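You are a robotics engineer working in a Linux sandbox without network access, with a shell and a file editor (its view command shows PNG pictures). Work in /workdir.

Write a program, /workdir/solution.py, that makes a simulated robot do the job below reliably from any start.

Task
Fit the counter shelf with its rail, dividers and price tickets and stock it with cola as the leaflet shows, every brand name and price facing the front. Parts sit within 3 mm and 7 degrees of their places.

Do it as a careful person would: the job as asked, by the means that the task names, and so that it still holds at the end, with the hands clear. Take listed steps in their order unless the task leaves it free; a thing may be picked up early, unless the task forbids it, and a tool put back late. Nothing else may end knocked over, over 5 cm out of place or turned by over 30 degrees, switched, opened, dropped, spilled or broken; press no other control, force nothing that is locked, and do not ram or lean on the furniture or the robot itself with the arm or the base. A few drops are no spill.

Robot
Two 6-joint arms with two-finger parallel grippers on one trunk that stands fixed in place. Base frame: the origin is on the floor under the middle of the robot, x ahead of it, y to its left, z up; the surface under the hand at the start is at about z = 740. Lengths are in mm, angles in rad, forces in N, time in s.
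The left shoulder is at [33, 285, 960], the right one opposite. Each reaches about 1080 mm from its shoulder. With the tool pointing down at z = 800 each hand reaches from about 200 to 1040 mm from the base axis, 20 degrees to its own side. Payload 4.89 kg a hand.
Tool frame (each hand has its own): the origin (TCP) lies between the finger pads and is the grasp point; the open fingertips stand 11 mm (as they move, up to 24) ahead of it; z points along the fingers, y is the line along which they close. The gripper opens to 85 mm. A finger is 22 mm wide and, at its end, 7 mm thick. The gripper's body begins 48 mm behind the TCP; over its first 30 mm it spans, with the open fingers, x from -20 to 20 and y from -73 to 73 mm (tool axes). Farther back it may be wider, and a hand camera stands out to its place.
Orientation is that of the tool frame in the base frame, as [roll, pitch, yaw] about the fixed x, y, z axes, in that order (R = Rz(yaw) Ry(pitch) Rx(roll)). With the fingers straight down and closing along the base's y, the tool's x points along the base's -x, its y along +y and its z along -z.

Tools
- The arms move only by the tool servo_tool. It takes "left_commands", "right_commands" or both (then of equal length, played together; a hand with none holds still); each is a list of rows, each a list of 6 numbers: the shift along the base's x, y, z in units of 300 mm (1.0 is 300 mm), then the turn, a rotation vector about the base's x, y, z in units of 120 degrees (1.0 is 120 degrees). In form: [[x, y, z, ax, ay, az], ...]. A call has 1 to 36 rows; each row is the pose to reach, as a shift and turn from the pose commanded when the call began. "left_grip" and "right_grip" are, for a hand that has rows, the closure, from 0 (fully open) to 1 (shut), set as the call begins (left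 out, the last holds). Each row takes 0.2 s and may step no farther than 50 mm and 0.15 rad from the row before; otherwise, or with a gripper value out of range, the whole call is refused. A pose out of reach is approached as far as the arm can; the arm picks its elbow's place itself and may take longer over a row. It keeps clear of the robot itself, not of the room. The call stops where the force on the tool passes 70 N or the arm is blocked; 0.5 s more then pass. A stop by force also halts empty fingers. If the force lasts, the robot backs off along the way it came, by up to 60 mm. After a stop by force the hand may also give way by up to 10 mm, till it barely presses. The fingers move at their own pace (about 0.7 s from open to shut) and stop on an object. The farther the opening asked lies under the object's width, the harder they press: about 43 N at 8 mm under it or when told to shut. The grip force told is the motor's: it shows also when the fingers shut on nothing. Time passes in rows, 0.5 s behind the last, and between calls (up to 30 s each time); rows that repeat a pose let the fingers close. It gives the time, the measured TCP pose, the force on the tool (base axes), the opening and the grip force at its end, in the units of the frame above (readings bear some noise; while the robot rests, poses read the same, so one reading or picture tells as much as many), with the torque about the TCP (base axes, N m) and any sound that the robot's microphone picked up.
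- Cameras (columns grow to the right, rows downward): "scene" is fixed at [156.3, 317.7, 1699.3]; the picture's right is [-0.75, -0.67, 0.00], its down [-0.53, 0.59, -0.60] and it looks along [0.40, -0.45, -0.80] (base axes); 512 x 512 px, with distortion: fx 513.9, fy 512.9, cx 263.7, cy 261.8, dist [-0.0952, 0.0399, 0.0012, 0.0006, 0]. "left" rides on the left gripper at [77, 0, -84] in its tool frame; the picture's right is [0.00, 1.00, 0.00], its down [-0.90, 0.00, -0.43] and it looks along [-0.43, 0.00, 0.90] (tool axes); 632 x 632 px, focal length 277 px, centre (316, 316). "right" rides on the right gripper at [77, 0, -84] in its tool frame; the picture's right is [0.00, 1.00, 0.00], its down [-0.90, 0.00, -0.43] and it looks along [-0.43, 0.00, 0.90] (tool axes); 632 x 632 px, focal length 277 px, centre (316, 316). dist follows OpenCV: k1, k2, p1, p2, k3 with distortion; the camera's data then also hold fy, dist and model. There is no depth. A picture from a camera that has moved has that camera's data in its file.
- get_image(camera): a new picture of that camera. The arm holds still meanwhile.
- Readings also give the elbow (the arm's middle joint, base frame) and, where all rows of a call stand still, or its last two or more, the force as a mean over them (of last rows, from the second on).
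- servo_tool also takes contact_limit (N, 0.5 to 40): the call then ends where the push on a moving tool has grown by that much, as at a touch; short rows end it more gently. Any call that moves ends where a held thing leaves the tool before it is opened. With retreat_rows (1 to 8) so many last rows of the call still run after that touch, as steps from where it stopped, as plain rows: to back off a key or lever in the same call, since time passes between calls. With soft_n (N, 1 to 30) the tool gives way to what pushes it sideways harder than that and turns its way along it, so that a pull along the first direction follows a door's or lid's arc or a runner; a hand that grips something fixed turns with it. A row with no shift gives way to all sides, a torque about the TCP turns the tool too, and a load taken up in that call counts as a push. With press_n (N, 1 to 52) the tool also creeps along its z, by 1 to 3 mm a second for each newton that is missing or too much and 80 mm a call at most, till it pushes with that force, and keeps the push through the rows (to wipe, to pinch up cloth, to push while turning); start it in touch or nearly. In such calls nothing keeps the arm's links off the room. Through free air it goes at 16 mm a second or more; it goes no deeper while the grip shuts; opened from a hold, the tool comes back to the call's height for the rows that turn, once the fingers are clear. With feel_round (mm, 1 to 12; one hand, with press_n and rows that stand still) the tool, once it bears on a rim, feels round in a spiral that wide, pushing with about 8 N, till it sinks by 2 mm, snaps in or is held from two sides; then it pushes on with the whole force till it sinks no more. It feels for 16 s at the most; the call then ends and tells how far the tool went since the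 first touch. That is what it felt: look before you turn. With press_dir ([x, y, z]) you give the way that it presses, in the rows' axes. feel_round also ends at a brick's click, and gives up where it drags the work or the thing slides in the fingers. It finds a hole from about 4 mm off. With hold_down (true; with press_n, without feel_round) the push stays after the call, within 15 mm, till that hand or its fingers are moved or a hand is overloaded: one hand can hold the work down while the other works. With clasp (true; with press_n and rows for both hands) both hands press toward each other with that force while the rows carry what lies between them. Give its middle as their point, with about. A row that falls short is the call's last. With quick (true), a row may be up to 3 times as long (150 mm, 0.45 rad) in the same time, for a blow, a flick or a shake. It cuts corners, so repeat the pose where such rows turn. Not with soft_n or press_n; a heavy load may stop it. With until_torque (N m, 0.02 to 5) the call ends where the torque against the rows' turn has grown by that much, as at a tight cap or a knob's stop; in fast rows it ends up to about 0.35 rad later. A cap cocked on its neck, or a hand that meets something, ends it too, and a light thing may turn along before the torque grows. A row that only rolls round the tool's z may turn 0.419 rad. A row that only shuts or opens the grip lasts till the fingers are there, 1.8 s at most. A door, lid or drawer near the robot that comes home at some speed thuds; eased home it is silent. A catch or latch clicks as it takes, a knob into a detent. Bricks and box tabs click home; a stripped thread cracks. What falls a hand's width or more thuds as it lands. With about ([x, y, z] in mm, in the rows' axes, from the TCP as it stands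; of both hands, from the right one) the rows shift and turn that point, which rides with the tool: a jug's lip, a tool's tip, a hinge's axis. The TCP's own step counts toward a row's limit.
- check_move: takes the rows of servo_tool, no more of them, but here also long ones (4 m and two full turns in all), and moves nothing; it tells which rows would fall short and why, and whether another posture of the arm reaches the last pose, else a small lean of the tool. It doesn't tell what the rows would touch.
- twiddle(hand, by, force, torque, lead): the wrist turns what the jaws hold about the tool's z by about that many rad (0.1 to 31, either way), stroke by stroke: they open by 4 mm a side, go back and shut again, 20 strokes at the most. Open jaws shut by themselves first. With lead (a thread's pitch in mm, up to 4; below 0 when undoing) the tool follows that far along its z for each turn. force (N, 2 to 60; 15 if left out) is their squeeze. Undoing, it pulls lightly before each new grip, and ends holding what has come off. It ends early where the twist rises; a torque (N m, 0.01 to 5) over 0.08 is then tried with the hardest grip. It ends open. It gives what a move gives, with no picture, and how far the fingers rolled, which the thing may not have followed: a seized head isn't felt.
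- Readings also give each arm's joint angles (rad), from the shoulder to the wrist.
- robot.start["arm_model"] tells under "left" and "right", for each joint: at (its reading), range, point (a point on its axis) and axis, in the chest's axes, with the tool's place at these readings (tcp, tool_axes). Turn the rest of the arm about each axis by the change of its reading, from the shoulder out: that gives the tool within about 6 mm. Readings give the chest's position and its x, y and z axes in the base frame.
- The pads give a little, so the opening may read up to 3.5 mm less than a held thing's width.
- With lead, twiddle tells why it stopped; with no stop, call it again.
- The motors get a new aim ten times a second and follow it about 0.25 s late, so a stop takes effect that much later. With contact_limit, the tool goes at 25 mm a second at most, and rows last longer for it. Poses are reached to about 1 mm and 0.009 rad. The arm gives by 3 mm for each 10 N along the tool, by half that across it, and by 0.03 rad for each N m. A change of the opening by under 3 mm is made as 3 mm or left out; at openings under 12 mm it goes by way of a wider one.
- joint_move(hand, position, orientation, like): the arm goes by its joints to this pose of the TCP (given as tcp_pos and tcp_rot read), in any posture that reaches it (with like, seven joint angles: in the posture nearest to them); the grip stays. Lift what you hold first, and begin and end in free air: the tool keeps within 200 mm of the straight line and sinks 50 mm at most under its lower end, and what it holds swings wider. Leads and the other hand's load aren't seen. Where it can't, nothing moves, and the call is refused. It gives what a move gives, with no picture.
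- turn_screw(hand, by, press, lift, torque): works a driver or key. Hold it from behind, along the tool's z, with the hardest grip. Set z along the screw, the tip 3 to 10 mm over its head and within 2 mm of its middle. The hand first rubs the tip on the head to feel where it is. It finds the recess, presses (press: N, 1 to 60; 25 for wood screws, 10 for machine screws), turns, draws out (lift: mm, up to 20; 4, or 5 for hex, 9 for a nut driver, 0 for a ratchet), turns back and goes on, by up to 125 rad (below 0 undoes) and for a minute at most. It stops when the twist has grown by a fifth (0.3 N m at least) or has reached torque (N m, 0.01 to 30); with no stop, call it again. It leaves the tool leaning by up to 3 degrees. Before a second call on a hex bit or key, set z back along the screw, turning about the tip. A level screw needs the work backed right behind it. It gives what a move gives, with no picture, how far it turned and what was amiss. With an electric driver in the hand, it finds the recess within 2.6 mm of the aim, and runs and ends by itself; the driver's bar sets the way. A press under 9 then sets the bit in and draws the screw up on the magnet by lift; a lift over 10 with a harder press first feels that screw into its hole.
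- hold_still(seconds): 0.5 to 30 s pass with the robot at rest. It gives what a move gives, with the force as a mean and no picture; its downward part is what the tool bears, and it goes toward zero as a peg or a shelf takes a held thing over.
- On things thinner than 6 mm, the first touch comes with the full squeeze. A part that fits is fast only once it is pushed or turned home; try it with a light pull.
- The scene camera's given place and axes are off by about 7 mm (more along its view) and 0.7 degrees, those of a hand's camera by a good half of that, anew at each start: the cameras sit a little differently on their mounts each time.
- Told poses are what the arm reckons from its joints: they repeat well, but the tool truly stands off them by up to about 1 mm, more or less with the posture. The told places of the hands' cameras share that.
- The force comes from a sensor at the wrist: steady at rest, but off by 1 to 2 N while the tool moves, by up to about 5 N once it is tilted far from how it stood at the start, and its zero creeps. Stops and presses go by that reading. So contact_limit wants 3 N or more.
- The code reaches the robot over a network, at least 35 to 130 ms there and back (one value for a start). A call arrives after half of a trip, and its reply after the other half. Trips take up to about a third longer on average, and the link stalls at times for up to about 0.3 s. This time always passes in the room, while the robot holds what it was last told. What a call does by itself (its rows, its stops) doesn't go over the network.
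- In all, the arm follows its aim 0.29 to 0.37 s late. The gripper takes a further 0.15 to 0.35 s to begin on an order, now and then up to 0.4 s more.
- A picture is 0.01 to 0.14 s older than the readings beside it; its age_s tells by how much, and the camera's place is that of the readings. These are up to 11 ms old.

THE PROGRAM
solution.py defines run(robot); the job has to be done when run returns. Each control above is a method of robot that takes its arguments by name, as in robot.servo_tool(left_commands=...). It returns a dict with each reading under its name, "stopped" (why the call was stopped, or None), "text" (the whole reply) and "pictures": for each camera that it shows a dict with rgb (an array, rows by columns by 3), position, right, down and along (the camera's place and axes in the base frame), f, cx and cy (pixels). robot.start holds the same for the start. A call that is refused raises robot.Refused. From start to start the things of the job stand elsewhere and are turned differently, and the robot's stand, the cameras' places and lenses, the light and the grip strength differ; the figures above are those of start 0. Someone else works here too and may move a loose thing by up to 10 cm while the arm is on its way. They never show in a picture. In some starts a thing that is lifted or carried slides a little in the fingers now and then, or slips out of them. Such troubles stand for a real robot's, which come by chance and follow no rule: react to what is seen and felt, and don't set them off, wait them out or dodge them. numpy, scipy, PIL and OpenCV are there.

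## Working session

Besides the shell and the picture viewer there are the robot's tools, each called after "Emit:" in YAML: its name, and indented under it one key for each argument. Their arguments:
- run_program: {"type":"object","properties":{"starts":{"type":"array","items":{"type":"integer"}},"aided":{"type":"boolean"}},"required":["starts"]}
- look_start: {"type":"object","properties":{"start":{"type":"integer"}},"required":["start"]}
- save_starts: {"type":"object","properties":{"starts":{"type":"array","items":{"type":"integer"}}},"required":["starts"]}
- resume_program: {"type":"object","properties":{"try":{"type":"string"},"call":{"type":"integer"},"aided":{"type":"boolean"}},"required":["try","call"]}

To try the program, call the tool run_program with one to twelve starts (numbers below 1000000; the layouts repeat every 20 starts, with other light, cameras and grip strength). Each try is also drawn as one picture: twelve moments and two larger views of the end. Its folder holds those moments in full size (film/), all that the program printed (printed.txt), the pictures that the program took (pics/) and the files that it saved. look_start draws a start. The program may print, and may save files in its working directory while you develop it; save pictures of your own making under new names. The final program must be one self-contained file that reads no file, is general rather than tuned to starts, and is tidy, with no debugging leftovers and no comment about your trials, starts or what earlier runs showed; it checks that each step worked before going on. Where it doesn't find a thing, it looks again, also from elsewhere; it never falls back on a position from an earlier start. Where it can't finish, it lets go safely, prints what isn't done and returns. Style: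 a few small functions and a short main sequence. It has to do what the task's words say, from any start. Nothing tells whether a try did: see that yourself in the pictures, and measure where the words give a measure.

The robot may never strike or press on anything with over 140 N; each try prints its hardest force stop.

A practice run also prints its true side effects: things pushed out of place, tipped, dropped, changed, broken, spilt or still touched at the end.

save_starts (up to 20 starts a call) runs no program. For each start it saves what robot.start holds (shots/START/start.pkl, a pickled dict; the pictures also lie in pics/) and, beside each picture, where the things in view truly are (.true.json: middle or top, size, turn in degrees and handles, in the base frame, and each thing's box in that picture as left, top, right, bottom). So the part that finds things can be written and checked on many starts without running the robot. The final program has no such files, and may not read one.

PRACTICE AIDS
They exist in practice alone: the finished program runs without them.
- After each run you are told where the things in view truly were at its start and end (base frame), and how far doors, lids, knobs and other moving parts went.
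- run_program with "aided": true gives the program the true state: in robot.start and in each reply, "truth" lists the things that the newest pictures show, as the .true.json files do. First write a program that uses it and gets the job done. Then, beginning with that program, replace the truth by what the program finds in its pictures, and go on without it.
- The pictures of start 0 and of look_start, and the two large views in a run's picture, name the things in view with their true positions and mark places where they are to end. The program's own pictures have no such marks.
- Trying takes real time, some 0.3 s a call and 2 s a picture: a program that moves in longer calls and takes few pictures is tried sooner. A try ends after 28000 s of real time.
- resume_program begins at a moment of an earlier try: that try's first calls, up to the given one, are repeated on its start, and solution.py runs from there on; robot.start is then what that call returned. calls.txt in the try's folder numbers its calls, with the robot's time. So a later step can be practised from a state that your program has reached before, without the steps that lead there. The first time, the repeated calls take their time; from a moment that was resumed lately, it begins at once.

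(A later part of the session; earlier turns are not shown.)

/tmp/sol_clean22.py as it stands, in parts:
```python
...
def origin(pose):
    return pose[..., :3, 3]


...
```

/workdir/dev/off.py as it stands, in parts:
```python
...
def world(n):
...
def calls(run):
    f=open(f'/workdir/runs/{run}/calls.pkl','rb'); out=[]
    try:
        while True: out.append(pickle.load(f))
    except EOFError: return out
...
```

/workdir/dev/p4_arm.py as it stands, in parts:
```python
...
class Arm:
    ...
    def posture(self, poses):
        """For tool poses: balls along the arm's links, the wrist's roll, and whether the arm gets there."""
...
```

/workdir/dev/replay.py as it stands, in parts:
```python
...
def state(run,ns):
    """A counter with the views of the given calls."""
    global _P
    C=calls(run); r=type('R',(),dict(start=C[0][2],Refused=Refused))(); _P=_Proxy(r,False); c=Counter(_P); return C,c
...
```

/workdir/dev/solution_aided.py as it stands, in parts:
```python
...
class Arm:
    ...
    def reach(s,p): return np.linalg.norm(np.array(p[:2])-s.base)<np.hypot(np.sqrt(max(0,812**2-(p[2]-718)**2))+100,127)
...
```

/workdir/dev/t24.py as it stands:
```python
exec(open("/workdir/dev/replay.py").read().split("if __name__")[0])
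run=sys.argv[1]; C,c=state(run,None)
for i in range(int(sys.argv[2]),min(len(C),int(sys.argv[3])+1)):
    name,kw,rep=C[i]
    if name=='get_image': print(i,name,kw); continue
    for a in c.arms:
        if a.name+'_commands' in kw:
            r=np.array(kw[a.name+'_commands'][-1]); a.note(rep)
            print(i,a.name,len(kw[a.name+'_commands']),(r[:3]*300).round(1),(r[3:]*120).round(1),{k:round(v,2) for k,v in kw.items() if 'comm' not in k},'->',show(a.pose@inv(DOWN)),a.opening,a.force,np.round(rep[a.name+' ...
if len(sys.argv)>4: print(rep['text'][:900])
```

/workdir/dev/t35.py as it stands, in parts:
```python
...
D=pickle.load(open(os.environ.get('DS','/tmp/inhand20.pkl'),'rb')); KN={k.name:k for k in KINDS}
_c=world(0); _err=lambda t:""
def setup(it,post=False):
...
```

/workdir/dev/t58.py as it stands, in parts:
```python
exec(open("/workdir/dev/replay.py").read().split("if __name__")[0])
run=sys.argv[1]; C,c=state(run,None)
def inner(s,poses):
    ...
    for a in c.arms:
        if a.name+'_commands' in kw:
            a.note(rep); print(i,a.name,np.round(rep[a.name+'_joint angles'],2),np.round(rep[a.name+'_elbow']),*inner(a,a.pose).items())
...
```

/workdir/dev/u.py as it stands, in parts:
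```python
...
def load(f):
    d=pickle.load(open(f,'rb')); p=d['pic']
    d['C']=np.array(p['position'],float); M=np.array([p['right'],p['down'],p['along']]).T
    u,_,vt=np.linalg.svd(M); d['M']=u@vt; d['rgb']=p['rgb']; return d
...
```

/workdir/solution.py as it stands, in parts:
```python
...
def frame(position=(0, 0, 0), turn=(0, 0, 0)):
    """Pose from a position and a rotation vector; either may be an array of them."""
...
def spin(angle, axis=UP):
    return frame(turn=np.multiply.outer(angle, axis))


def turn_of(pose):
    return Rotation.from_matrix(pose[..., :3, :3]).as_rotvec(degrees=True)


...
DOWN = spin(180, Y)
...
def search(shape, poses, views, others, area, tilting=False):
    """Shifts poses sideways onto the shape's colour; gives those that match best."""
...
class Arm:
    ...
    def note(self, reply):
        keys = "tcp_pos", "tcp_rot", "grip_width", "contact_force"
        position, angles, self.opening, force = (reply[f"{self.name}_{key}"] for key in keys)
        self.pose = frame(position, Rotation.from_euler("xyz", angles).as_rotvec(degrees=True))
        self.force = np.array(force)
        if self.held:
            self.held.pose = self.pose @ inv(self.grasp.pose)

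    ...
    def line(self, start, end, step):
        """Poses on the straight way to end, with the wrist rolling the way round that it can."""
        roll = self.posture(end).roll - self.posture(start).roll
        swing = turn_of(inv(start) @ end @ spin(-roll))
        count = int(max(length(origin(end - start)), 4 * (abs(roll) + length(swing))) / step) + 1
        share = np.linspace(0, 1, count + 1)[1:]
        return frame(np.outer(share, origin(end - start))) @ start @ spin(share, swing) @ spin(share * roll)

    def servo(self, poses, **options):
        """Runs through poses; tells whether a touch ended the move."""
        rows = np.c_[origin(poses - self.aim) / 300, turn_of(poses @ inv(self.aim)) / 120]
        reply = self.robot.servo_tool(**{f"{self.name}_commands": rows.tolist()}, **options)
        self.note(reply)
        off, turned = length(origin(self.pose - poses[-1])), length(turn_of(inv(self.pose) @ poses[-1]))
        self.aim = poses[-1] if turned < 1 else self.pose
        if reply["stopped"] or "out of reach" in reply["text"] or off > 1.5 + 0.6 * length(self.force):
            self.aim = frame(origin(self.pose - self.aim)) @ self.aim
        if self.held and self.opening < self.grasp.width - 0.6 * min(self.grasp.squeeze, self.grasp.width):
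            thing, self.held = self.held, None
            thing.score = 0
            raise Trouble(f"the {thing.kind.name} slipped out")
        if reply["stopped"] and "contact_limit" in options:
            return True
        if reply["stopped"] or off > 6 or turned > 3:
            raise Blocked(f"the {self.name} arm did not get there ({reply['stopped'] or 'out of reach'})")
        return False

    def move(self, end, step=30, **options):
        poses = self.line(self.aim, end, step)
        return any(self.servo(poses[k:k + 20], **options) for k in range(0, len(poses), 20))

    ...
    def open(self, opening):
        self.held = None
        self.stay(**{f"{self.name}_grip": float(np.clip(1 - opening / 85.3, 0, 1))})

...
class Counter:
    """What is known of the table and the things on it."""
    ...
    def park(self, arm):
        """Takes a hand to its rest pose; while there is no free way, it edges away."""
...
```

View /workdir/pics/a.png

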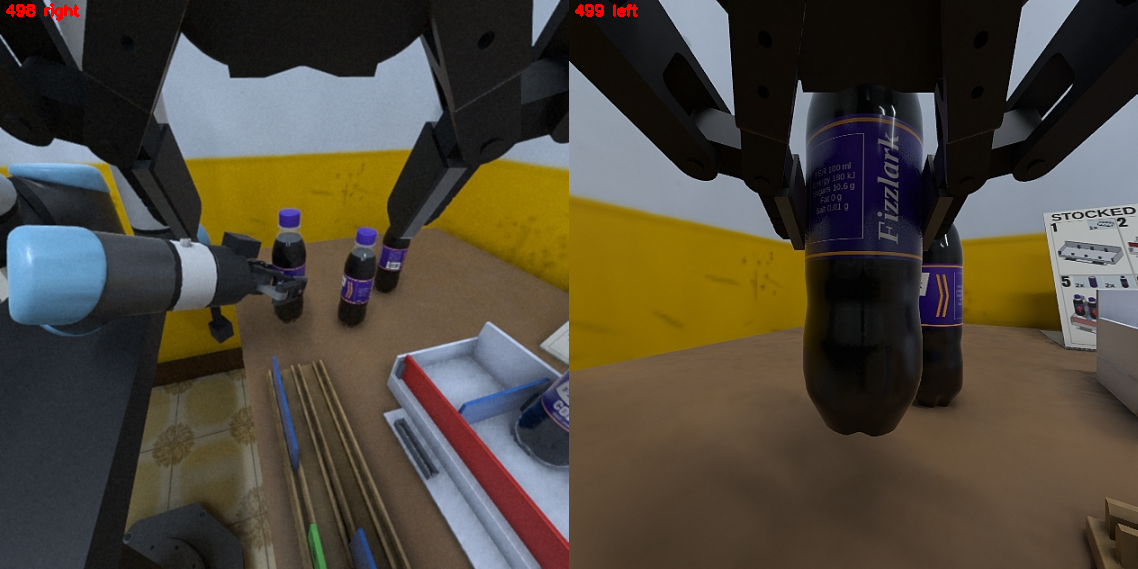

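```bash
cd /workdir; grep -l check_move dev/*.py runs/*/solution.py 2>/dev/null | head; cat > dev/t59.py <<'E'
exec(open("/workdir/dev/t58.py").read().rsplit("if __name__",1)[0].replace("run=sys.argv[1]; C,c=state(run,None)","c=world(0)"))
rows=[]
for f in sorted(glob.glob('/workdir/runs/*/calls.pkl')):
    run=f.split('/')[-2]
    if int(run[:3])<12: continue
    fh=open(f,'rb'); i=-1
    while True:
        try: name,kw,rep=pickle.load(fh)
        except Exception: break
        i+=1
        if name!='servo_tool': continue
        for a in c.arms:
            if a.name+'_commands' in kw:
                a.note(rep); t=rep['text']; m=re.search(r'hand out of reach.*',t)
                rows.append((run,i,a.name,a.pose.copy(),m[0][:200] if m else '',rep['stopped'] or ''))
pickle.dump(rows,open('/tmp/rows.pkl','wb')); print(len(rows))
import collections
print(collections.Counter(re.sub(r'[\d.]+','#',r[4])[:110] for r in rows).most_common(12))
E
python dev/t59.py
```

```text
dev/x_probe.py
runs/015_start7/solution.py
runs/019_start1/solution.py
runs/019_start2/solution.py
29736
[('', 29617), ('hand out of reach, approached as far as the arm can: row # (row #: the arm would meet the other arm; short by ', 90), ("hand out of reach, approached as far as the arm can: row # (row #: the arm would meet the robot's body; short ", 26), ('hand out of reach, approached as far as the arm can: row # (row #: joint # at its end (# is at the shoulder); ', 3)]
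```

View /workdir/runs/024_start54/film/05_300s.png

```text
The path /workdir/runs/024_start54/film/05_300s.png does not exist. Please provide a valid path.
```

```bash
cd /workdir; cat > dev/t60.py <<'E'
exec(open("/workdir/dev/t58.py").read().rsplit("if __name__",1)[0].replace("run=sys.argv[1]; C,c=state(run,None)","c=world(0)"))
rows=pickle.load(open('/tmp/rows.pkl','rb'))
A={a.name:a for a in c.arms}
P=np.array([r[3] for r in rows]); names=np.array([r[2] for r in rows])
W=origin(P)-242*P[:,:3,2]
B=np.zeros((len(P),20,4))
for n,a in A.items(): B[names==n]=a.posture(P[names==n]).balls
for k,r in enumerate(rows):
    if 'body' in r[4] or 'joint' in r[4]: print(r[0],r[1],r[2],'wrist',W[k].round(),'w2',B[k,3,:3].round(),'w1',B[k,5,:3].round(),r[4][55:150])
print('smallest x, no complaint')
seen=set()
for k in np.argsort(B[:,:8,0].min(1))[:400]:
    r=rows[k]; key=(r[0],r[2],tuple((W[k]//40)))
    if r[4] or key in seen or r[0]=='024_start54': continue
    seen.add(key); print(r[0],r[1],r[2],'wrist',W[k].round(),'w2',B[k,3,:3].round(),'w1',B[k,5,:3].round())
    if len(seen)>25: break
E
python dev/t60.py | cut -c1-220; ls runs/024_start54/film; cat dev/x_probe.py
```

```text
014_start7 325 right wrist [ 304. -514. 1009.] w2 [ 246. -440. 1040.] w1 [ 140. -522. 1040.] w 3 (row 3: the arm would meet the robot's body; short by 5.0 mm and 0.0 rad)
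021_start37 494 left wrist [ 783. -120. 1143.] w2 [ 696.  -73. 1155.] w1 [ 759.   45. 1155.] w 1 (row 1: joint 3 at its end (1 is at the shoulder); short by 23.0 mm and 0.0 rad)
024_start54 504 left wrist [166.  84. 960.] w2 [106. 155. 923.] w1 [209. 241. 923.] w 9 (row 9: the arm would meet the robot's body; short by 9.0 mm and 0.0 rad)
024_start54 508 left wrist [178.  75. 959.] w2 [115. 148. 931.] w1 [217. 235. 931.] w 2 (row 2: the arm would meet the robot's body; short by 6.0 mm and 0.0 rad)
024_start54 509 left wrist [375.  17. 854.] w2 [298.  75. 828.] w1 [378. 182. 828.] w 1 (row 1: joint 5 at its end (1 is at the shoulder); short by 28.0 mm and 0.0 rad)
024_start54 514 left wrist [414.  19. 838.] w2 [334.  73. 812.] w1 [409. 184. 812.] w 2 (row 2: joint 5 at its end (1 is at the shoulder); short by 9.0 mm and 0.052 rad)
024_start54 516 left wrist [410.  21. 843.] w2 [329.  76. 820.] w1 [405. 187. 820.] w 3 (row 3: the arm would meet the robot's body; short by 8.0 mm and 0.035 rad)
024_start54 517 left wrist [409.  22. 841.] w2 [329.  76. 816.] w1 [404. 187. 816.] w 3 (row 3: the arm would meet the robot's body; short by 5.0 mm and 0.017 rad)
024_start54 518 left wrist [409.  22. 841.] w2 [329.  76. 815.] w1 [404. 187. 815.] w 2 (row 2: the arm would meet the robot's body; short by 6.0 mm and 0.017 rad)
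024_start54 541 left wrist [ 337.   56. 1057.] w2 [ 256.  114. 1047.] w1 [ 334.  223. 1047.] w 5 (row 5: the arm would meet the robot's body; short by 5.0 mm and 0.0 rad)
024_start54 543 left wrist [ 336.   56. 1076.] w2 [ 255.  114. 1067.] w1 [ 334.  223. 1067.] w 5 (row 5: the arm would meet the robot's body; short by 5.0 mm and 0.0 rad)
024_start54 545 left wrist [ 338.   63. 1084.] w2 [ 257.  120. 1071.] w1 [ 333.  230. 1071.] w 5 (row 5: the arm would meet the robot's body; short by 3.0 mm and 0.0 rad)
024_start54 547 left wrist [ 343.   69. 1093.] w2 [ 260.  124. 1083.] w1 [ 335.  236. 1083.] w 6 (row 6: the arm would meet the robot's body; short by 4.0 mm and 0.0 rad)
024_start54 549 left wrist [ 345.   76. 1099.] w2 [ 261.  130. 1087.] w1 [ 334.  243. 1087.] w 7 (row 7: the arm would meet the robot's body; short by 5.0 mm and 0.0 rad)
024_start54 550 left wrist [ 345.   76. 1099.] w2 [ 261.  130. 1087.] w1 [ 334.  243. 1087.] w 2 (row 2: the arm would meet the robot's body; short by 5.0 mm and 0.0 rad)
024_start54 551 left wrist [ 344.   77. 1101.] w2 [ 261.  131. 1088.] w1 [ 333.  243. 1088.] w 1 (row 1: the arm would meet the robot's body; short by 5.0 mm and 0.0 rad)
024_start54 553 left wrist [ 348.   83. 1107.] w2 [ 264.  135. 1094.] w1 [ 335.  249. 1094.] w 3 (row 3: the arm would meet the robot's body; short by 6.0 mm and 0.0 rad)
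024_start54 555 left wrist [ 348.   83. 1128.] w2 [ 264.  136. 1114.] w1 [ 335.  250. 1114.] w 3 (row 3: the arm would meet the robot's body; short by 6.0 mm and 0.0 rad)
024_start54 557 left wrist [ 352.   90. 1137.] w2 [ 267.  141. 1124.] w1 [ 336.  256. 1124.] w 4 (row 4: the arm would meet the robot's body; short by 5.0 mm and 0.0 rad)
024_start54 559 left wrist [ 355.   97. 1142.] w2 [ 269.  146. 1128.] w1 [ 335.  263. 1128.] w 4 (row 4: the arm would meet the robot's body; short by 3.0 mm and 0.0 rad)
024_start54 561 left wrist [ 358.  105. 1150.] w2 [ 271.  152. 1135.] w1 [ 335.  270. 1135.] w 6 (row 6: the arm would meet the robot's body; short by 6.0 mm and 0.0 rad)
024_start54 564 left wrist [ 362.  112. 1157.] w2 [ 275.  158. 1142.] w1 [ 336.  277. 1142.] w 1 (row 1: the arm would meet the robot's body; short by 3.0 mm and 0.0 rad)
024_start54 566 left wrist [ 365.  122. 1164.] w2 [ 277.  165. 1147.] w1 [ 335.  286. 1147.] w 2 (row 2: the arm would meet the robot's body; short by 6.0 mm and 0.0 rad)
024_start58 701 left wrist [ 341.  172. 1054.] w2 [ 256.  204. 1011.] w1 [ 303.  329. 1011.] w 4 (row 4: the arm would meet the robot's body; short by 18.0 mm and 0.0 rad)
024_start58 704 left wrist [ 340.  171. 1052.] w2 [ 256.  203. 1009.] w1 [ 303.  328. 1009.] w 3 (row 3: the arm would meet the robot's body; short by 19.0 mm and 0.0 rad)
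024_start58 707 left wrist [ 340.  172. 1054.] w2 [ 256.  203. 1011.] w1 [ 303.  329. 1011.] w 2 (row 2: the arm would meet the robot's body; short by 12.0 mm and 0.0 rad)
024_start58 710 left wrist [ 340.  172. 1055.] w2 [ 256.  203. 1012.] w1 [ 303.  329. 1012.] w 2 (row 2: the arm would meet the robot's body; short by 23.0 mm and 0.0 rad)
024_start58 713 left wrist [ 341.  171. 1054.] w2 [ 256.  203. 1011.] w1 [ 303.  329. 1011.] w 1 (row 1: the arm would meet the robot's body; short by 19.0 mm and 0.0 rad)
024_start58 715 left wrist [ 341.  171. 1055.] w2 [ 256.  203. 1012.] w1 [ 303.  328. 1012.] w 2 (row 2: the arm would meet the robot's body; short by 7.0 mm and 0.0 rad)
smallest x, no complaint
024_start57 905 right wrist [  68. -167. 1230.] w2 [  13. -249. 1212.] w1 [ 125. -323. 1212.]
024_start57 903 right wrist [  67. -166. 1135.] w2 [  13. -248. 1117.] w1 [ 125. -322. 1117.]
021_start53 516 right wrist [ 171. -217. 1254.] w2 [  84. -259. 1228.] w1 [ 142. -380. 1228.]
021_start53 514 right wrist [ 172. -217. 1196.] w2 [  85. -259. 1170.] w1 [ 143. -379. 1170.]
020_start21 588 left wrist [  73.   87. 1230.] w2 [  30.  174. 1206.] w1 [ 151.  233. 1206.]
020_start25 530 left wrist [  70.   36. 1229.] w2 [  33.  127. 1208.] w1 [ 158.  177. 1208.]
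024_start59 579 left wrist [ 299.  394. 1254.] w2 [ 214.  349. 1228.] w1 [ 152.  468. 1228.]
014_start7 304 right wrist [ 157. -197. 1238.] w2 [  76. -250. 1215.] w1 [ 149. -362. 1215.]
013_start1 430 right wrist [ 106. -160. 1254.] w2 [  43. -234. 1233.] w1 [ 145. -321. 1233.]
013_start1 428 right wrist [ 107. -160. 1187.] w2 [  43. -234. 1166.] w1 [ 145. -321. 1166.]
024_start59 580 left wrist [ 300.  394. 1181.] w2 [ 215.  349. 1156.] w1 [ 153.  468. 1156.]
013_start1 452 left wrist [ 297.  323. 1270.] w2 [ 203.  307. 1243.] w1 [ 181.  440. 1243.]
021_start42 677 right wrist [ 298. -317. 1253.] w2 [ 203. -304. 1227.] w1 [ 185. -437. 1227.]
014_start7 321 right wrist [ 297. -528. 1219.] w2 [ 244. -450. 1253.] w1 [ 134. -527. 1253.]
024_start59 595 left wrist [ 204.  639. 1231.] w2 [ 200.  539. 1227.] w1 [  66.  546. 1227.]
024_start59 596 left wrist [ 195.  647. 1229.] w2 [ 195.  547. 1228.] w1 [  61.  548. 1228.]
024_start59 597 left wrist [ 195.  648. 1115.] w2 [ 195.  548. 1115.] w1 [  61.  549. 1115.]
021_start47 899 right wrist [ 121. -136. 1229.] w2 [  61. -209. 1195.] w1 [ 164. -294. 1195.]
024_start59 681 left wrist [ 197.  751. 1123.] w2 [ 197.  695. 1206.] w1 [  63.  696. 1206.]
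024_start59 680 left wrist [198. 751. 976.] w2 [ 197.  696. 1059.] w1 [  63.  697. 1059.]
024_start59 642 left wrist [ 204.  725. 1230.] w2 [ 201.  626. 1242.] w1 [  67.  630. 1242.]
014_start7 306 right wrist [ 140. -186. 1115.] w2 [  63. -247. 1095.] w1 [ 146. -352. 1095.]
024_start59 640 left wrist [ 204.  727. 1116.] w2 [ 201.  628. 1129.] w1 [  67.  632. 1129.]
014_start5 617 left wrist [ 288.  283. 1271.] w2 [ 191.  284. 1245.] w1 [ 193.  418. 1245.]
021_start39 449 right wrist [ 128. -122. 1231.] w2 [  65. -200. 1236.] w1 [ 170. -284. 1236.]
021_start39 374 right wrist [ 129. -120. 1115.] w2 [  66. -198. 1121.] w1 [ 171. -282. 1121.]
00_0s.png
01_52s.png
02_134s.png
03_273s.png
04_453s.png
05_728s.png
06_1015s.png
07_1283s.png
08_1582s.png
09_2165s.png
10_2663s.png
11_3236s.png

def run(robot):
    import pickle
    c = Counter(robot); c.area = np.array([(200, -900), (1300, 900)]); R = np.random.default_rng(); out = []
    for k in range(14):
        worker = c.arms[k % 2]; watcher = c.other(worker)
        for a in c.arms: c.park(a)
        while True:
            spot = np.array([R.uniform(450, 790), R.uniform(-280, 200), 0.])
            tool = frame(spot + R.uniform(1000, 1030) * UP) @ spin(R.choice([0, 0, 0, 30, -30, 90, -90, 180])) @ spin(R.choice([0, 0, 15, -15, 30]), Y) @ DOWN
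            try:
                if c.go(worker, tool): break
            except Blocked: pass
        n = 0
        while n < 55:
            bearing, tilt, distance = R.uniform(-120, 120), R.choice([30, 15]), R.choice([210, 280])
            pose = frame(spot + R.uniform(900, 1080) * UP) @ spin(bearing) @ spin(-tilt, Y) @ DOWN @ frame((0.5 * distance - 20, 0, -distance))
            poses = watcher.line(watcher.aim, pose, 12)
            if not watcher.posture(poses).reached.all(): continue
            poses = np.r_[poses[:-28][::-1][::max(1, (len(poses) - 28 + 7) // 8)][::-1], poses[-28:]]
            rows = np.c_[origin(poses - watcher.aim) / 300, turn_of(poses @ inv(watcher.aim)) / 120]
            n += 1
            try: r = robot.check_move(**{f"{watcher.name}_commands": rows.tolist()})
            except robot.Refused as e: print(e); continue
            out.append((worker.name, worker.pose, poses, r['text']))
    pickle.dump(out, open('probe.pkl', 'wb'))
```

```bash
cd /workdir; python dev/t58.py 024_start58 699 716 | grep -v "clock" | sed 's/np.float64//g; s/array//g' | grep left | head -6| cut -c1-300;  python dev/t58.py 024_start54 541 541 | grep -v clock | sed 's/np.float64//g; s/array//g' | cut -c1-300; python dev/t58.py 014_start7 325 325 | grep -v clock | sed 's/np.float64//g; s/array//g' | cut -c1-300; python dev/t24.py 024_start58 697 716 | cut -c1-160; python - <<'E'
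import cv2,numpy as np
a=[cv2.imread('/workdir/runs/024_start54/film/'+f) for f in('00_0s.png','07_1283s.png')]
cv2.imwrite('/workdir/pics/a.png',np.hstack(a))
E
```

```text
701 left [0.36 0.25 0.   2.49 3.19 2.64 1.05] [ 157.  376. 1371.] ('wrist', ([ 341.,  172., 1054.])) ('radius', (375.0)) ('head', (-20.0)) ('stretch', (265.0)) ('zacr', (0.88)) ('h2u', (399.0)) ('roll', (-60.0)) ('ok', np.True_)
702 left [0.36 0.57 0.   2.5  3.52 2.64 1.05] [ 274.  332. 1317.] ('wrist', ([340., 172., 969.])) ('radius', (374.0)) ('head', (-21.0)) ('stretch', (262.0)) ('zacr', (0.88)) ('h2u', (390.0)) ('roll', (-60.0)) ('ok', np.True_)
703 left [0.36 0.5  0.   2.5  3.44 2.64 1.05] [ 247.  342. 1334.] ('wrist', ([341., 171., 989.])) ('radius', (375.0)) ('head', (-21.0)) ('stretch', (260.0)) ('zacr', (0.88)) ('h2u', (391.0)) ('roll', (-60.0)) ('ok', np.True_)
704 left [0.36 0.26 0.   2.49 3.19 2.64 1.05] [ 160.  375. 1371.] ('wrist', ([ 340.,  171., 1052.])) ('radius', (375.0)) ('head', (-21.0)) ('stretch', (264.0)) ('zacr', (0.88)) ('h2u', (399.0)) ('roll', (-60.0)) ('ok', np.True_)
705 left [0.36 0.5  0.   2.5  3.44 2.64 1.05] [ 248.  342. 1333.] ('wrist', ([340., 171., 988.])) ('radius', (375.0)) ('head', (-21.0)) ('stretch', (261.0)) ('zacr', (0.88)) ('h2u', (391.0)) ('roll', (-61.0)) ('ok', np.True_)
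706 left [0.36 0.42 0.   2.5  3.36 2.64 1.05] [ 220.  352. 1348.] ('wrist', ([ 340.,  171., 1008.])) ('radius', (375.0)) ('head', (-21.0)) ('stretch', (260.0)) ('zacr', (0.88)) ('h2u', (393.0)) ('roll', (-60.0)) ('ok', np.True_)
541 left [0.62 0.27 0.   2.26 2.64 2.96 2.24] [ 149.  347. 1369.] ('wrist', ([ 337.,   56., 1057.])) ('radius', (457.0)) ('head', (-36.0)) ('stretch', (349.0)) ('zacr', (0.98)) ('h2u', (441.0)) ('roll', (-129.0)) ('ok', np.False_)
325 right [-0.91 -0.16  0.    2.78  2.3   1.05  1.56] [  25. -364. 1380.] ('wrist', ([ 304., -514., 1009.])) ('radius', (262.0)) ('head', (-52.0)) ('stretch', (153.0)) ('zacr', (0.5)) ('h2u', (218.0)) ('roll', (89.0)) ('ok', np.False_)
697 get_image {'camera': 'right'}
698 get_image {'camera': 'left'}
699 right 20 [ -21.7 -594.1   64. ] [-22.5  22.7 -83.5] {} -> [ 469.6 -421.7 1127.1] r[ 1.7 -0.9  4. ] 84.8 [-0.5 -0.2  0. ]  
700 right 1 [  0.4 -28.3   2.9] [-1.3  0.8 -4.2] {} -> [ 470.4 -449.7 1129.9] r[ 0.1 -0.4  0. ] 84.8 [-0.7 -0.2  0.3]  
701 left 6 [  0.    0.  156.9] [-0. -0. -0.] {} -> [462.5 352.7 948.6] r[ 31.8 -58.4  49. ] 65.5 [-1.   2.1  0.7]  
702 left 3 [ -0.1  -0.4 -85.5] [-0.  0.  0.] {} -> [461.8 352.3 863.7] r[ 31.8 -58.4  49. ] 65.5 [-0.6  2.7  0.9]  
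703 left 3 [ 0.  0. 20.] [ 0. -0.  0.] {'contact_limit': 10} -> [462.2 352.  883.4] r[ 31.8 -58.4  49. ] 65.5 [-1.   2.5  0. ]  
704 left 5 [  0.    0.  136.9] [ 0. -0.  0.] {} -> [461.9 352.  946.4] r[ 31.8 -58.4  49. ] 65.5 [-0.8  1.9  0.6]  
705 left 3 [  0.5   0.3 -63.3] [ 0. -0. -0.] {} -> [462.2 351.6 883.2] r[ 31.8 -58.5  49. ] 65.5 [-0.8  2.5  0.6]  
706 left 3 [ 0.  0. 20.] [ 0.  0. -0.] {'contact_limit': 10} -> [461.9 351.9 903.1] r[ 31.8 -58.4  49. ] 65.5 [-1.6  2.4 -0.1]  
707 left 4 [  0.    0.  116.9] [ 0.  0. -0.] {} -> [462.3 352.2 948.8] r[ 31.7 -58.4  48.9] 65.5 [-1.1  2.7  0.1]  
708 left 2 [  0.1   0.1 -45.7] [ 0.  0. -0.] {} -> [461.9 352.4 903.5] r[ 31.8 -58.4  49. ] 65.5 [-1.1  2.5  0.6]  
709 left 3 [ 0.  0. 20.] [0. 0. 0.] {'contact_limit': 10} -> [461.8 352.5 923.7] r[ 31.8 -58.4  49. ] 65.5 [-1.1  2.2  0.3]  
710 left 4 [ 0.   0.  96.9] [-0.  0. -0.] {} -> [462.1 352.5 949.5] r[ 31.8 -58.4  49. ] 65.5 [-0.9  2.1  0.5]  
711 left 1 [  0.3  -0.2 -26.4] [-0. -0. -0.] {} -> [462.4 352.2 922.8] r[ 31.8 -58.4  49. ] 65.5 [-1.1  2.4  0.8]  
712 left 3 [ 0.  0. 20.] [0. 0. 0.] {'contact_limit': 10} -> [462.4 352.3 943. ] r[ 31.8 -58.4  49. ] 65.5 [-1.4  1.9  0.3]  
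713 left 3 [ 0.   0.  76.9] [-0.  0.  0.] {} -> [462.2 352.1 949. ] r[ 31.8 -58.4  49. ] 65.5 [-0.8  2.5  0.8]  
714 left 1 [ 0.2  0.2 -5.9] [0. 0. 0.] {} -> [462.6 352.3 943.8] r[ 31.8 -58.4  49. ] 65.5 [-0.8  3.3  0. ]  
715 left 3 [ 0.  0. 20.] [ 0. -0.  0.] {'contact_limit': 10} -> [462.5 352.  949.8] r[ 31.8 -58.4  49. ] 65.5 [-1.2  2.9 -0.3]  
716 left 2 [ 0.1  3.4 -0.7] [-0.6  2.7 -0.4] {'contact_limit': 10} -> [462.7 355.8 949.6] r[ 32.2 -55.6  48.4] 65.5 [-0.8  2.5  0.2]  
```

View /workdir/pics/a.png

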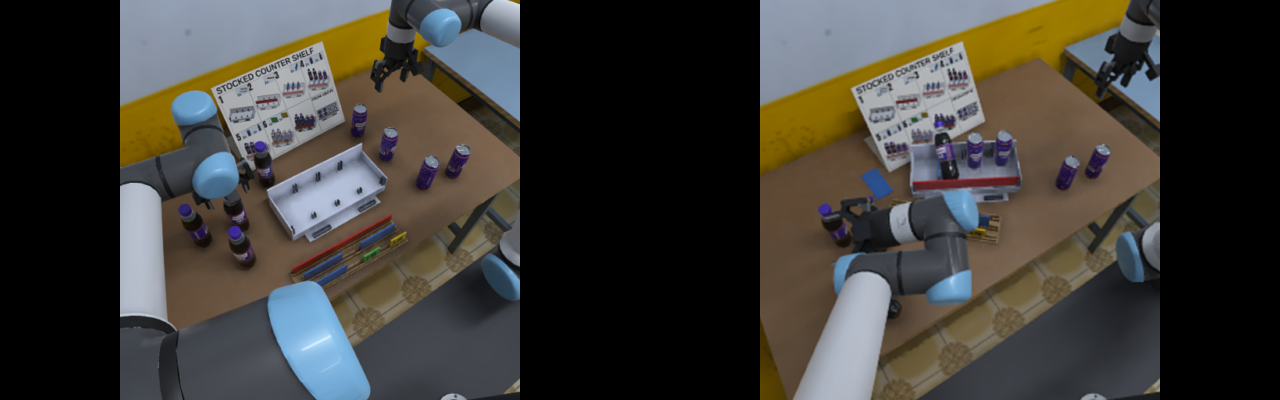

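```bash
cd /workdir; python - <<'E'
import pickle,glob,collections,re
for f in glob.glob('runs/*/probe.pkl'):
    o=pickle.load(open(f,'rb')); print(f,len(o))
    c=collections.Counter(re.sub(r'[\d.]+','#',x[3])[:330] for x in o)
    for k,v in c.most_common(4): print(v,repr(k))
    print(repr([x[3] for x in o if 'short' in x[3]][0][:900]))
    break
E
sed -n 1,12p runs/019_start1/calls.txt; tail -3 runs/019_start1/calls.txt; ls -la --time-style=full-iso runs/019_start1 runs/019_start2| grep -E "probe|solution"
```

```text
runs/019_start2/probe.pkl 770
550 'every row is in reach'
23 'left hand would fall short: row #, #, #, #, #, #, #, #, #, #, #, #, #, #, #, #, #, #, #, #, #, #, #, #, #, #, #, #, #, #, # (row #: the arm would meet the other arm; short by # mm and # rad; no clear posture reaches the last pose from here)'
14 'left hand would fall short: row #, #, #, #, #, #, #, #, #, #, #, #, #, #, #, #, #, #, #, #, #, #, #, #, #, #, #, #, #, #, #, # (row #: the arm would meet the other arm; short by # mm and # rad; no clear posture reaches the last pose from here)'
13 'left hand would fall short: row #, #, #, #, #, #, #, #, #, #, #, #, #, #, #, #, #, #, #, #, #, #, #, #, #, #, #, #, #, # (row #: the arm would meet the other arm; short by # mm and # rad; no clear posture reaches the last pose from here)'
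'right hand would fall short: row 23, 24, 25, 26, 27, 28, 29, 30, 31, 32, 33, 34, 35, 36 (row 23: the arm would meet the other arm; short by 7.0 mm and 0.017 rad; no clear posture reaches the last pose from here; it does with the tool turned by [0.017, -0.244, 0.087] rad about the base axes)'
1 2.4 s servo_tool
2 5.8 s servo_tool
3 9.6 s servo_tool
4 9.7 s check_move
5 9.8 s check_move
6 9.9 s check_move
7 10.0 s check_move
8 10.1 s check_move
9 10.2 s check_move
10 10.3 s check_move
11 10.5 s check_move
12 10.6 s check_move
824 250.2 s check_move
825 250.3 s check_move
826 250.4 s check_move
-rw-r--r--  1 agent agent 3391075 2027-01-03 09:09:32.074538949 +0000 probe.pkl
-rw-r--r--  1 agent agent   70019 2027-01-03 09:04:49.428719467 +0000 solution.py
-rw-r--r--  1 agent agent 3389608 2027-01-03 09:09:14.638538116 +0000 probe.pkl
-rw-r--r--  1 agent agent   70019 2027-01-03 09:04:49.135099259 +0000 solution.py
```

```bash
cd /workdir; cat > dev/x_probe2.py <<'E'

def run(robot):
    import pickle
    c = Counter(robot); c.area = np.array([(200, -900), (1300, 900)]); R = np.random.default_rng(); out = []
    for a in c.arms: c.park(a)
    c.arms[1].move(frame((0, -200, 0)) @ c.arms[1].aim)
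    arm = c.arms[0]
    while len(out) < 1300:
        spot = (R.uniform(330, 900) if R.random() < .3 else R.uniform(330, 560), R.uniform(-250, 680), R.uniform(770, 1130))
        pose = frame(spot) @ spin(R.uniform(0, 360)) @ spin(66 * R.random() ** .4, Y) @ DOWN @ spin(R.uniform(0, 360) if R.random() < .3 else R.choice([0, 180]))
        if not arm.posture(pose).reached: continue
        poses = arm.line(arm.aim, pose, 10)
        if not arm.posture(poses).reached.all(): continue
        poses = np.r_[poses[:-26][::-1][::max(1, (len(poses) - 26 + 9) // 10)][::-1], poses[-26:]]
        rows = np.c_[origin(poses - arm.aim) / 300, turn_of(poses @ inv(arm.aim)) / 120]
        try: r = robot.check_move(left_commands=rows.tolist())
        except robot.Refused as e: print(e); continue
        out.append((poses, r['text']))
    print({k: v for k, v in r.items()})
    pickle.dump(out, open('probe.pkl', 'wb'))
E
cat dev/p[1-5]_*.py dev/x_probe2.py > solution.py
```

```text
(no output)
```

Emit:
run_program:
  starts: [1,2]
  aided: true

```text
start 1: the program ran to its end; ended at 175 s after 1303 calls; force stops 0; side effects: none; picture: runs/025_start1/film.png
truly, at the start (base frame, mm): front rail middle [376.0, 28.0, 770.0], turned -92.0 degrees; shelf divider middle [344.0, 122.0, 778.0], turned -92.0 degrees; shelf divider middle [337.0, -62.0, 778.0], turned -92.0 degrees; shelf divider middle [308.0, 131.0, 778.0], turned -92.0 degrees; yellow price ticket middle [299.0, -109.0, 773.0], turned -92.0 degrees; green price ticket middle [302.0, -14.0, 773.0], turned -92.0 degrees; small cola bottle middle [682.0, 313.0, 838.0], turned 76.0 degrees; small cola bottle middle [694.0, 151.0, 838.0], turned 142.0 degrees; small cola bottle middle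 [602.0, 386.0, 838.0], turned 4.0 degrees; small cola bottle middle [519.0, 263.0, 838.0], turned -75.0 degrees; slim cola can middle [614.0, -279.0, 807.0], turned 41.0 degrees; slim cola can middle [639.0, -394.0, 807.0], turned 44.0 degrees; slim cola can middle [340.0, -280.0, 807.0], turned 17.0 degrees; slim cola can middle [485.0, -419.0, 807.0], turned -102.0 degrees; counter shelf middle [527.0, 0.0, 790.0], turned -90.0 degrees; slotted block middle [340.0, 30.0, 750.0], turned -92.0 degrees
truly, at the end (base frame, mm): front rail middle [376.0, 28.0, 770.0], turned -92.0 degrees; shelf divider middle [344.0, 122.0, 778.0], turned -92.0 degrees; shelf divider middle [337.0, -62.0, 778.0], turned -92.0 degrees; shelf divider middle [308.0, 131.0, 778.0], turned -92.0 degrees; yellow price ticket middle [299.0, -109.0, 773.0], turned -92.0 degrees; green price ticket middle [302.0, -14.0, 773.0], turned -92.0 degrees; small cola bottle middle [682.0, 313.0, 838.0], turned 76.0 degrees; small cola bottle middle [694.0, 151.0, 838.0], turned 142.0 degrees; small cola bottle middle [602.0, 386.0, 838.0], turned 4.0 degrees; small cola bottle middle [519.0, 263.0, 838.0], turned -75.0 degrees; slim cola can middle [614.0, -279.0, 807.0], turned 41.0 degrees; slim cola can middle [639.0, -394.0, 807.0], turned 44.0 degrees; slim cola can middle [340.0, -280.0, 807.0], turned 17.0 degrees; slim cola can middle [485.0, -419.0, 807.0], turned -102.0 degrees
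{'stopped': None, 'text': 'every row is in reach', 'every row is in reach': '', 'truth': [{'name': 'front rail', 'centre': [376.0, 28.0, 770.0], 'size': [342.0, 5.0, 45.0], 'yaw': -92.0, 'tilt': 0, 'foot_top_z': [748.0, 793.0]}, {'name': 'shelf divider', 'centre': [344.0, 122.0, 778.0], 'size': [123.0, 4.0, 60.0], 'yaw': -92.0, 'tilt': 0, 'foot_top_z': [748.0, 808.0]}, {'name': 'shelf divider', 'centre': [337.0, -62.0, 778.0], 'size': [123.0, 4.0, 60.0], 'yaw': -92.0, 'tilt': 0, 'foot_top_z': [748.0, 808.0]}, {'name': 'shelf divider', 'centre': [308.0, 131.0, 778.0], 'size': [123.0, 4.0, 60.0], 'yaw': -92.0, 'tilt': 0, 'foot_top_z': [748.0, 808.0]}, {'name': 'yellow price ticket', 'centre': [299.0, -109.0, 773.0], 'size': [56.0, 5.0, 50.0], 'yaw': -92.0, 'tilt': 0, 'foot_top_z': [748.0, 798.0]}, {'name': 'green price ticket', 'centre': [302.0, -14.0, 773.0], 'size': [56.0, 5.0, 50.0], 'yaw': -92.0, 'tilt': 0, 'foot_top_z': [748.0, 798.0]}, {'name': 'small cola bottle', 'centre': [682.0, 313.0, 838.0], 'size': [55.0, 55.0, 196.0], 'yaw': 76.0, 'tilt': 0, 'foot_top_z': [740.0, 936.0]}, {'name': 'small cola bottle', 'centre': [694.0, 151.0, 838.0], 'size': [55.0, 55.0, 196.0], 'yaw': 142.0, 'tilt': 0, 'foot_top_z': [740.0, 936.0]}, {'name': 'small cola bottle', 'centre': [602.0, 386.0, 838.0], 'size': [55.0, 55.0, 196.0], 'yaw': 4.0, 'tilt': 0, 'foot_top_z': [740.0, 936.0]}, {'name': 'small cola bottle', 'centre': [519.0, 263.0, 838.0], 'size': [55.0, 55.0, 196.0], 'yaw': -75.0, 'tilt': 0, 'foot_top_z': [740.0, 936.0]}, {'name': 'slim cola can', 'centre': [614.0, -279.0, 807.0], 'size': [53.0, 53.0, 134.0], 'yaw': 41.0, 'tilt': 0, 'foot_top_z': [740.0, 874.0]}, {'name': 'slim cola can', 'centre': [639.0, -394.0, 807.0], 'size': [53.0, 53.0, 134.0], 'yaw': 44.0, 'tilt': 0, 'foot_top_z':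 [740.0, 874.0]}, {'name': 'slim cola can', 'centre': [340.0, -280.0, 807.0], 'size': [53.0, 53.0, 134.0], 'yaw': 17.0, 'tilt': 0, 'foot_top_z': [740.0, 874.0]}, {'name': 'slim cola can', 'centre': [485.0, -419.0, 807.0], 'size': [53.0, 53.0, 134.0], 'yaw': -102.0, 'tilt': 0, 'foot_top_z': [740.0, 874.0]}], 'pictures': {}}

start 2: the program ran to its end; ended at 77 s after 1303 calls; force stops 0; side effects: none; picture: runs/025_start2/film.png
truly, at the start (base frame, mm): front rail middle [542.0, -44.0, 770.0], turned -84.0 degrees; shelf divider middle [497.0, 44.0, 778.0], turned -84.0 degrees; shelf divider middle [516.0, -139.0, 778.0], turned -84.0 degrees; shelf divider middle [460.0, 48.0, 778.0], turned -84.0 degrees; yellow price ticket middle [485.0, -191.0, 773.0], turned -84.0 degrees; green price ticket middle [475.0, -96.0, 773.0], turned -84.0 degrees; small cola bottle middle [765.0, 340.0, 838.0], turned 100.0 degrees; small cola bottle middle [873.0, 123.0, 838.0], turned 47.0 degrees; small cola bottle middle [639.0, 268.0, 838.0], turned 93.0 degrees; small cola bottle middle [546.0, 185.0, 838.0], turned -178.0 degrees; slim cola can middle [873.0, -285.0, 807.0], turned 47.0 degrees; slim cola can middle [508.0, -427.0, 807.0], turned 111.0 degrees; slim cola can middle [636.0, -495.0, 807.0], turned 162.0 degrees; slim cola can middle [660.0, -361.0, 807.0], turned -70.0 degrees; counter shelf middle [677.0, -100.0, 790.0], turned -90.0 degrees; slotted block middle [506.0, -48.0, 750.0], turned -84.0 degrees
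truly, at the end (base frame, mm): front rail middle [542.0, -44.0, 770.0], turned -84.0 degrees; shelf divider middle [497.0, 44.0, 778.0], turned -84.0 degrees; shelf divider middle [516.0, -139.0, 778.0], turned -84.0 degrees; shelf divider middle [460.0, 48.0, 778.0], turned -84.0 degrees; yellow price ticket middle [485.0, -191.0, 773.0], turned -84.0 degrees; green price ticket middle [475.0, -96.0, 773.0], turned -84.0 degrees; small cola bottle middle [765.0, 340.0, 838.0], turned 100.0 degrees; small cola bottle middle [873.0, 123.0, 838.0], turned 47.0 degrees; small cola bottle middle [639.0, 268.0, 838.0], turned 93.0 degrees; small cola bottle middle [546.0, 185.0, 838.0], turned -178.0 degrees; slim cola can middle [873.0, -285.0, 807.0], turned 47.0 degrees; slim cola can middle [508.0, -427.0, 807.0], turned 111.0 degrees; slim cola can middle [636.0, -495.0, 807.0], turned 162.0 degrees; slim cola can middle [660.0, -361.0, 807.0], turned -70.0 degrees
{'stopped': None, 'text': 'every row is in reach', 'every row is in reach': '', 'truth': [{'name': 'front rail', 'centre': [542.0, -44.0, 770.0], 'size': [342.0, 5.0, 45.0], 'yaw': -84.0, 'tilt': 0, 'foot_top_z': [748.0, 793.0]}, {'name': 'shelf divider', 'centre': [497.0, 44.0, 778.0], 'size': [123.0, 4.0, 60.0], 'yaw': -84.0, 'tilt': 0, 'foot_top_z': [748.0, 808.0]}, {'name': 'shelf divider', 'centre': [516.0, -139.0, 778.0], 'size': [123.0, 4.0, 60.0], 'yaw': -84.0, 'tilt': 0, 'foot_top_z': [748.0, 808.0]}, {'name': 'shelf divider', 'centre': [460.0, 48.0, 778.0], 'size': [123.0, 4.0, 60.0], 'yaw': -84.0, 'tilt': 0, 'foot_top_z': [748.0, 808.0]}, {'name': 'yellow price ticket', 'centre': [485.0, -191.0, 773.0], 'size': [56.0, 5.0, 50.0], 'yaw': -84.0, 'tilt': 0, 'foot_top_z': [748.0, 798.0]}, {'name':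 'green price ticket', 'centre': [475.0, -96.0, 773.0], 'size': [56.0, 5.0, 50.0], 'yaw': -84.0, 'tilt': 0, 'foot_top_z': [748.0, 798.0]}, {'name': 'small cola bottle', 'centre': [765.0, 340.0, 838.0], 'size': [55.0, 55.0, 196.0], 'yaw': 100.0, 'tilt': 0, 'foot_top_z': [740.0, 936.0]}, {'name': 'small cola bottle', 'centre': [873.0, 123.0, 838.0], 'size': [55.0, 55.0, 196.0], 'yaw': 47.0, 'tilt': 0, 'foot_top_z': [740.0, 936.0]}, {'name': 'small cola bottle', 'centre': [639.0, 268.0, 838.0], 'size': [55.0, 55.0, 196.0], 'yaw': 93.0, 'tilt': 0, 'foot_top_z': [740.0, 936.0]}, {'name': 'small cola bottle', 'centre': [546.0, 185.0, 838.0], 'size': [55.0, 55.0, 196.0], 'yaw': -178.0, 'tilt': 0, 'foot_top_z': [740.0, 936.0]}, {'name': 'slim cola can', 'centre': [873.0, -285.0, 807.0], 'size': [53.0, 53.0, 134.0], 'yaw': 47.0, 'tilt': 0, 'foot_top_z': [740.0, 874.0]}, {'name': 'slim cola can', 'centre': [508.0, -427.0, 807.0], 'size': [53.0, 53.0, 134.0], 'yaw': 111.0, 'tilt': 0, 'foot_top_z': [740.0, 874.0]}, {'name': 'slim cola can', 'centre': [636.0, -495.0, 807.0], 'size': [53.0, 53.0, 134.0], 'yaw': 162.0, 'tilt': 0, 'foot_top_z': [740.0, 874.0]}, {'name': 'slim cola can', 'centre': [660.0, -361.0, 807.0], 'size': [53.0, 53.0, 134.0], 'yaw': -70.0, 'tilt': 0, 'foot_top_z': [740.0, 874.0]}], 'pictures': {}}
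```

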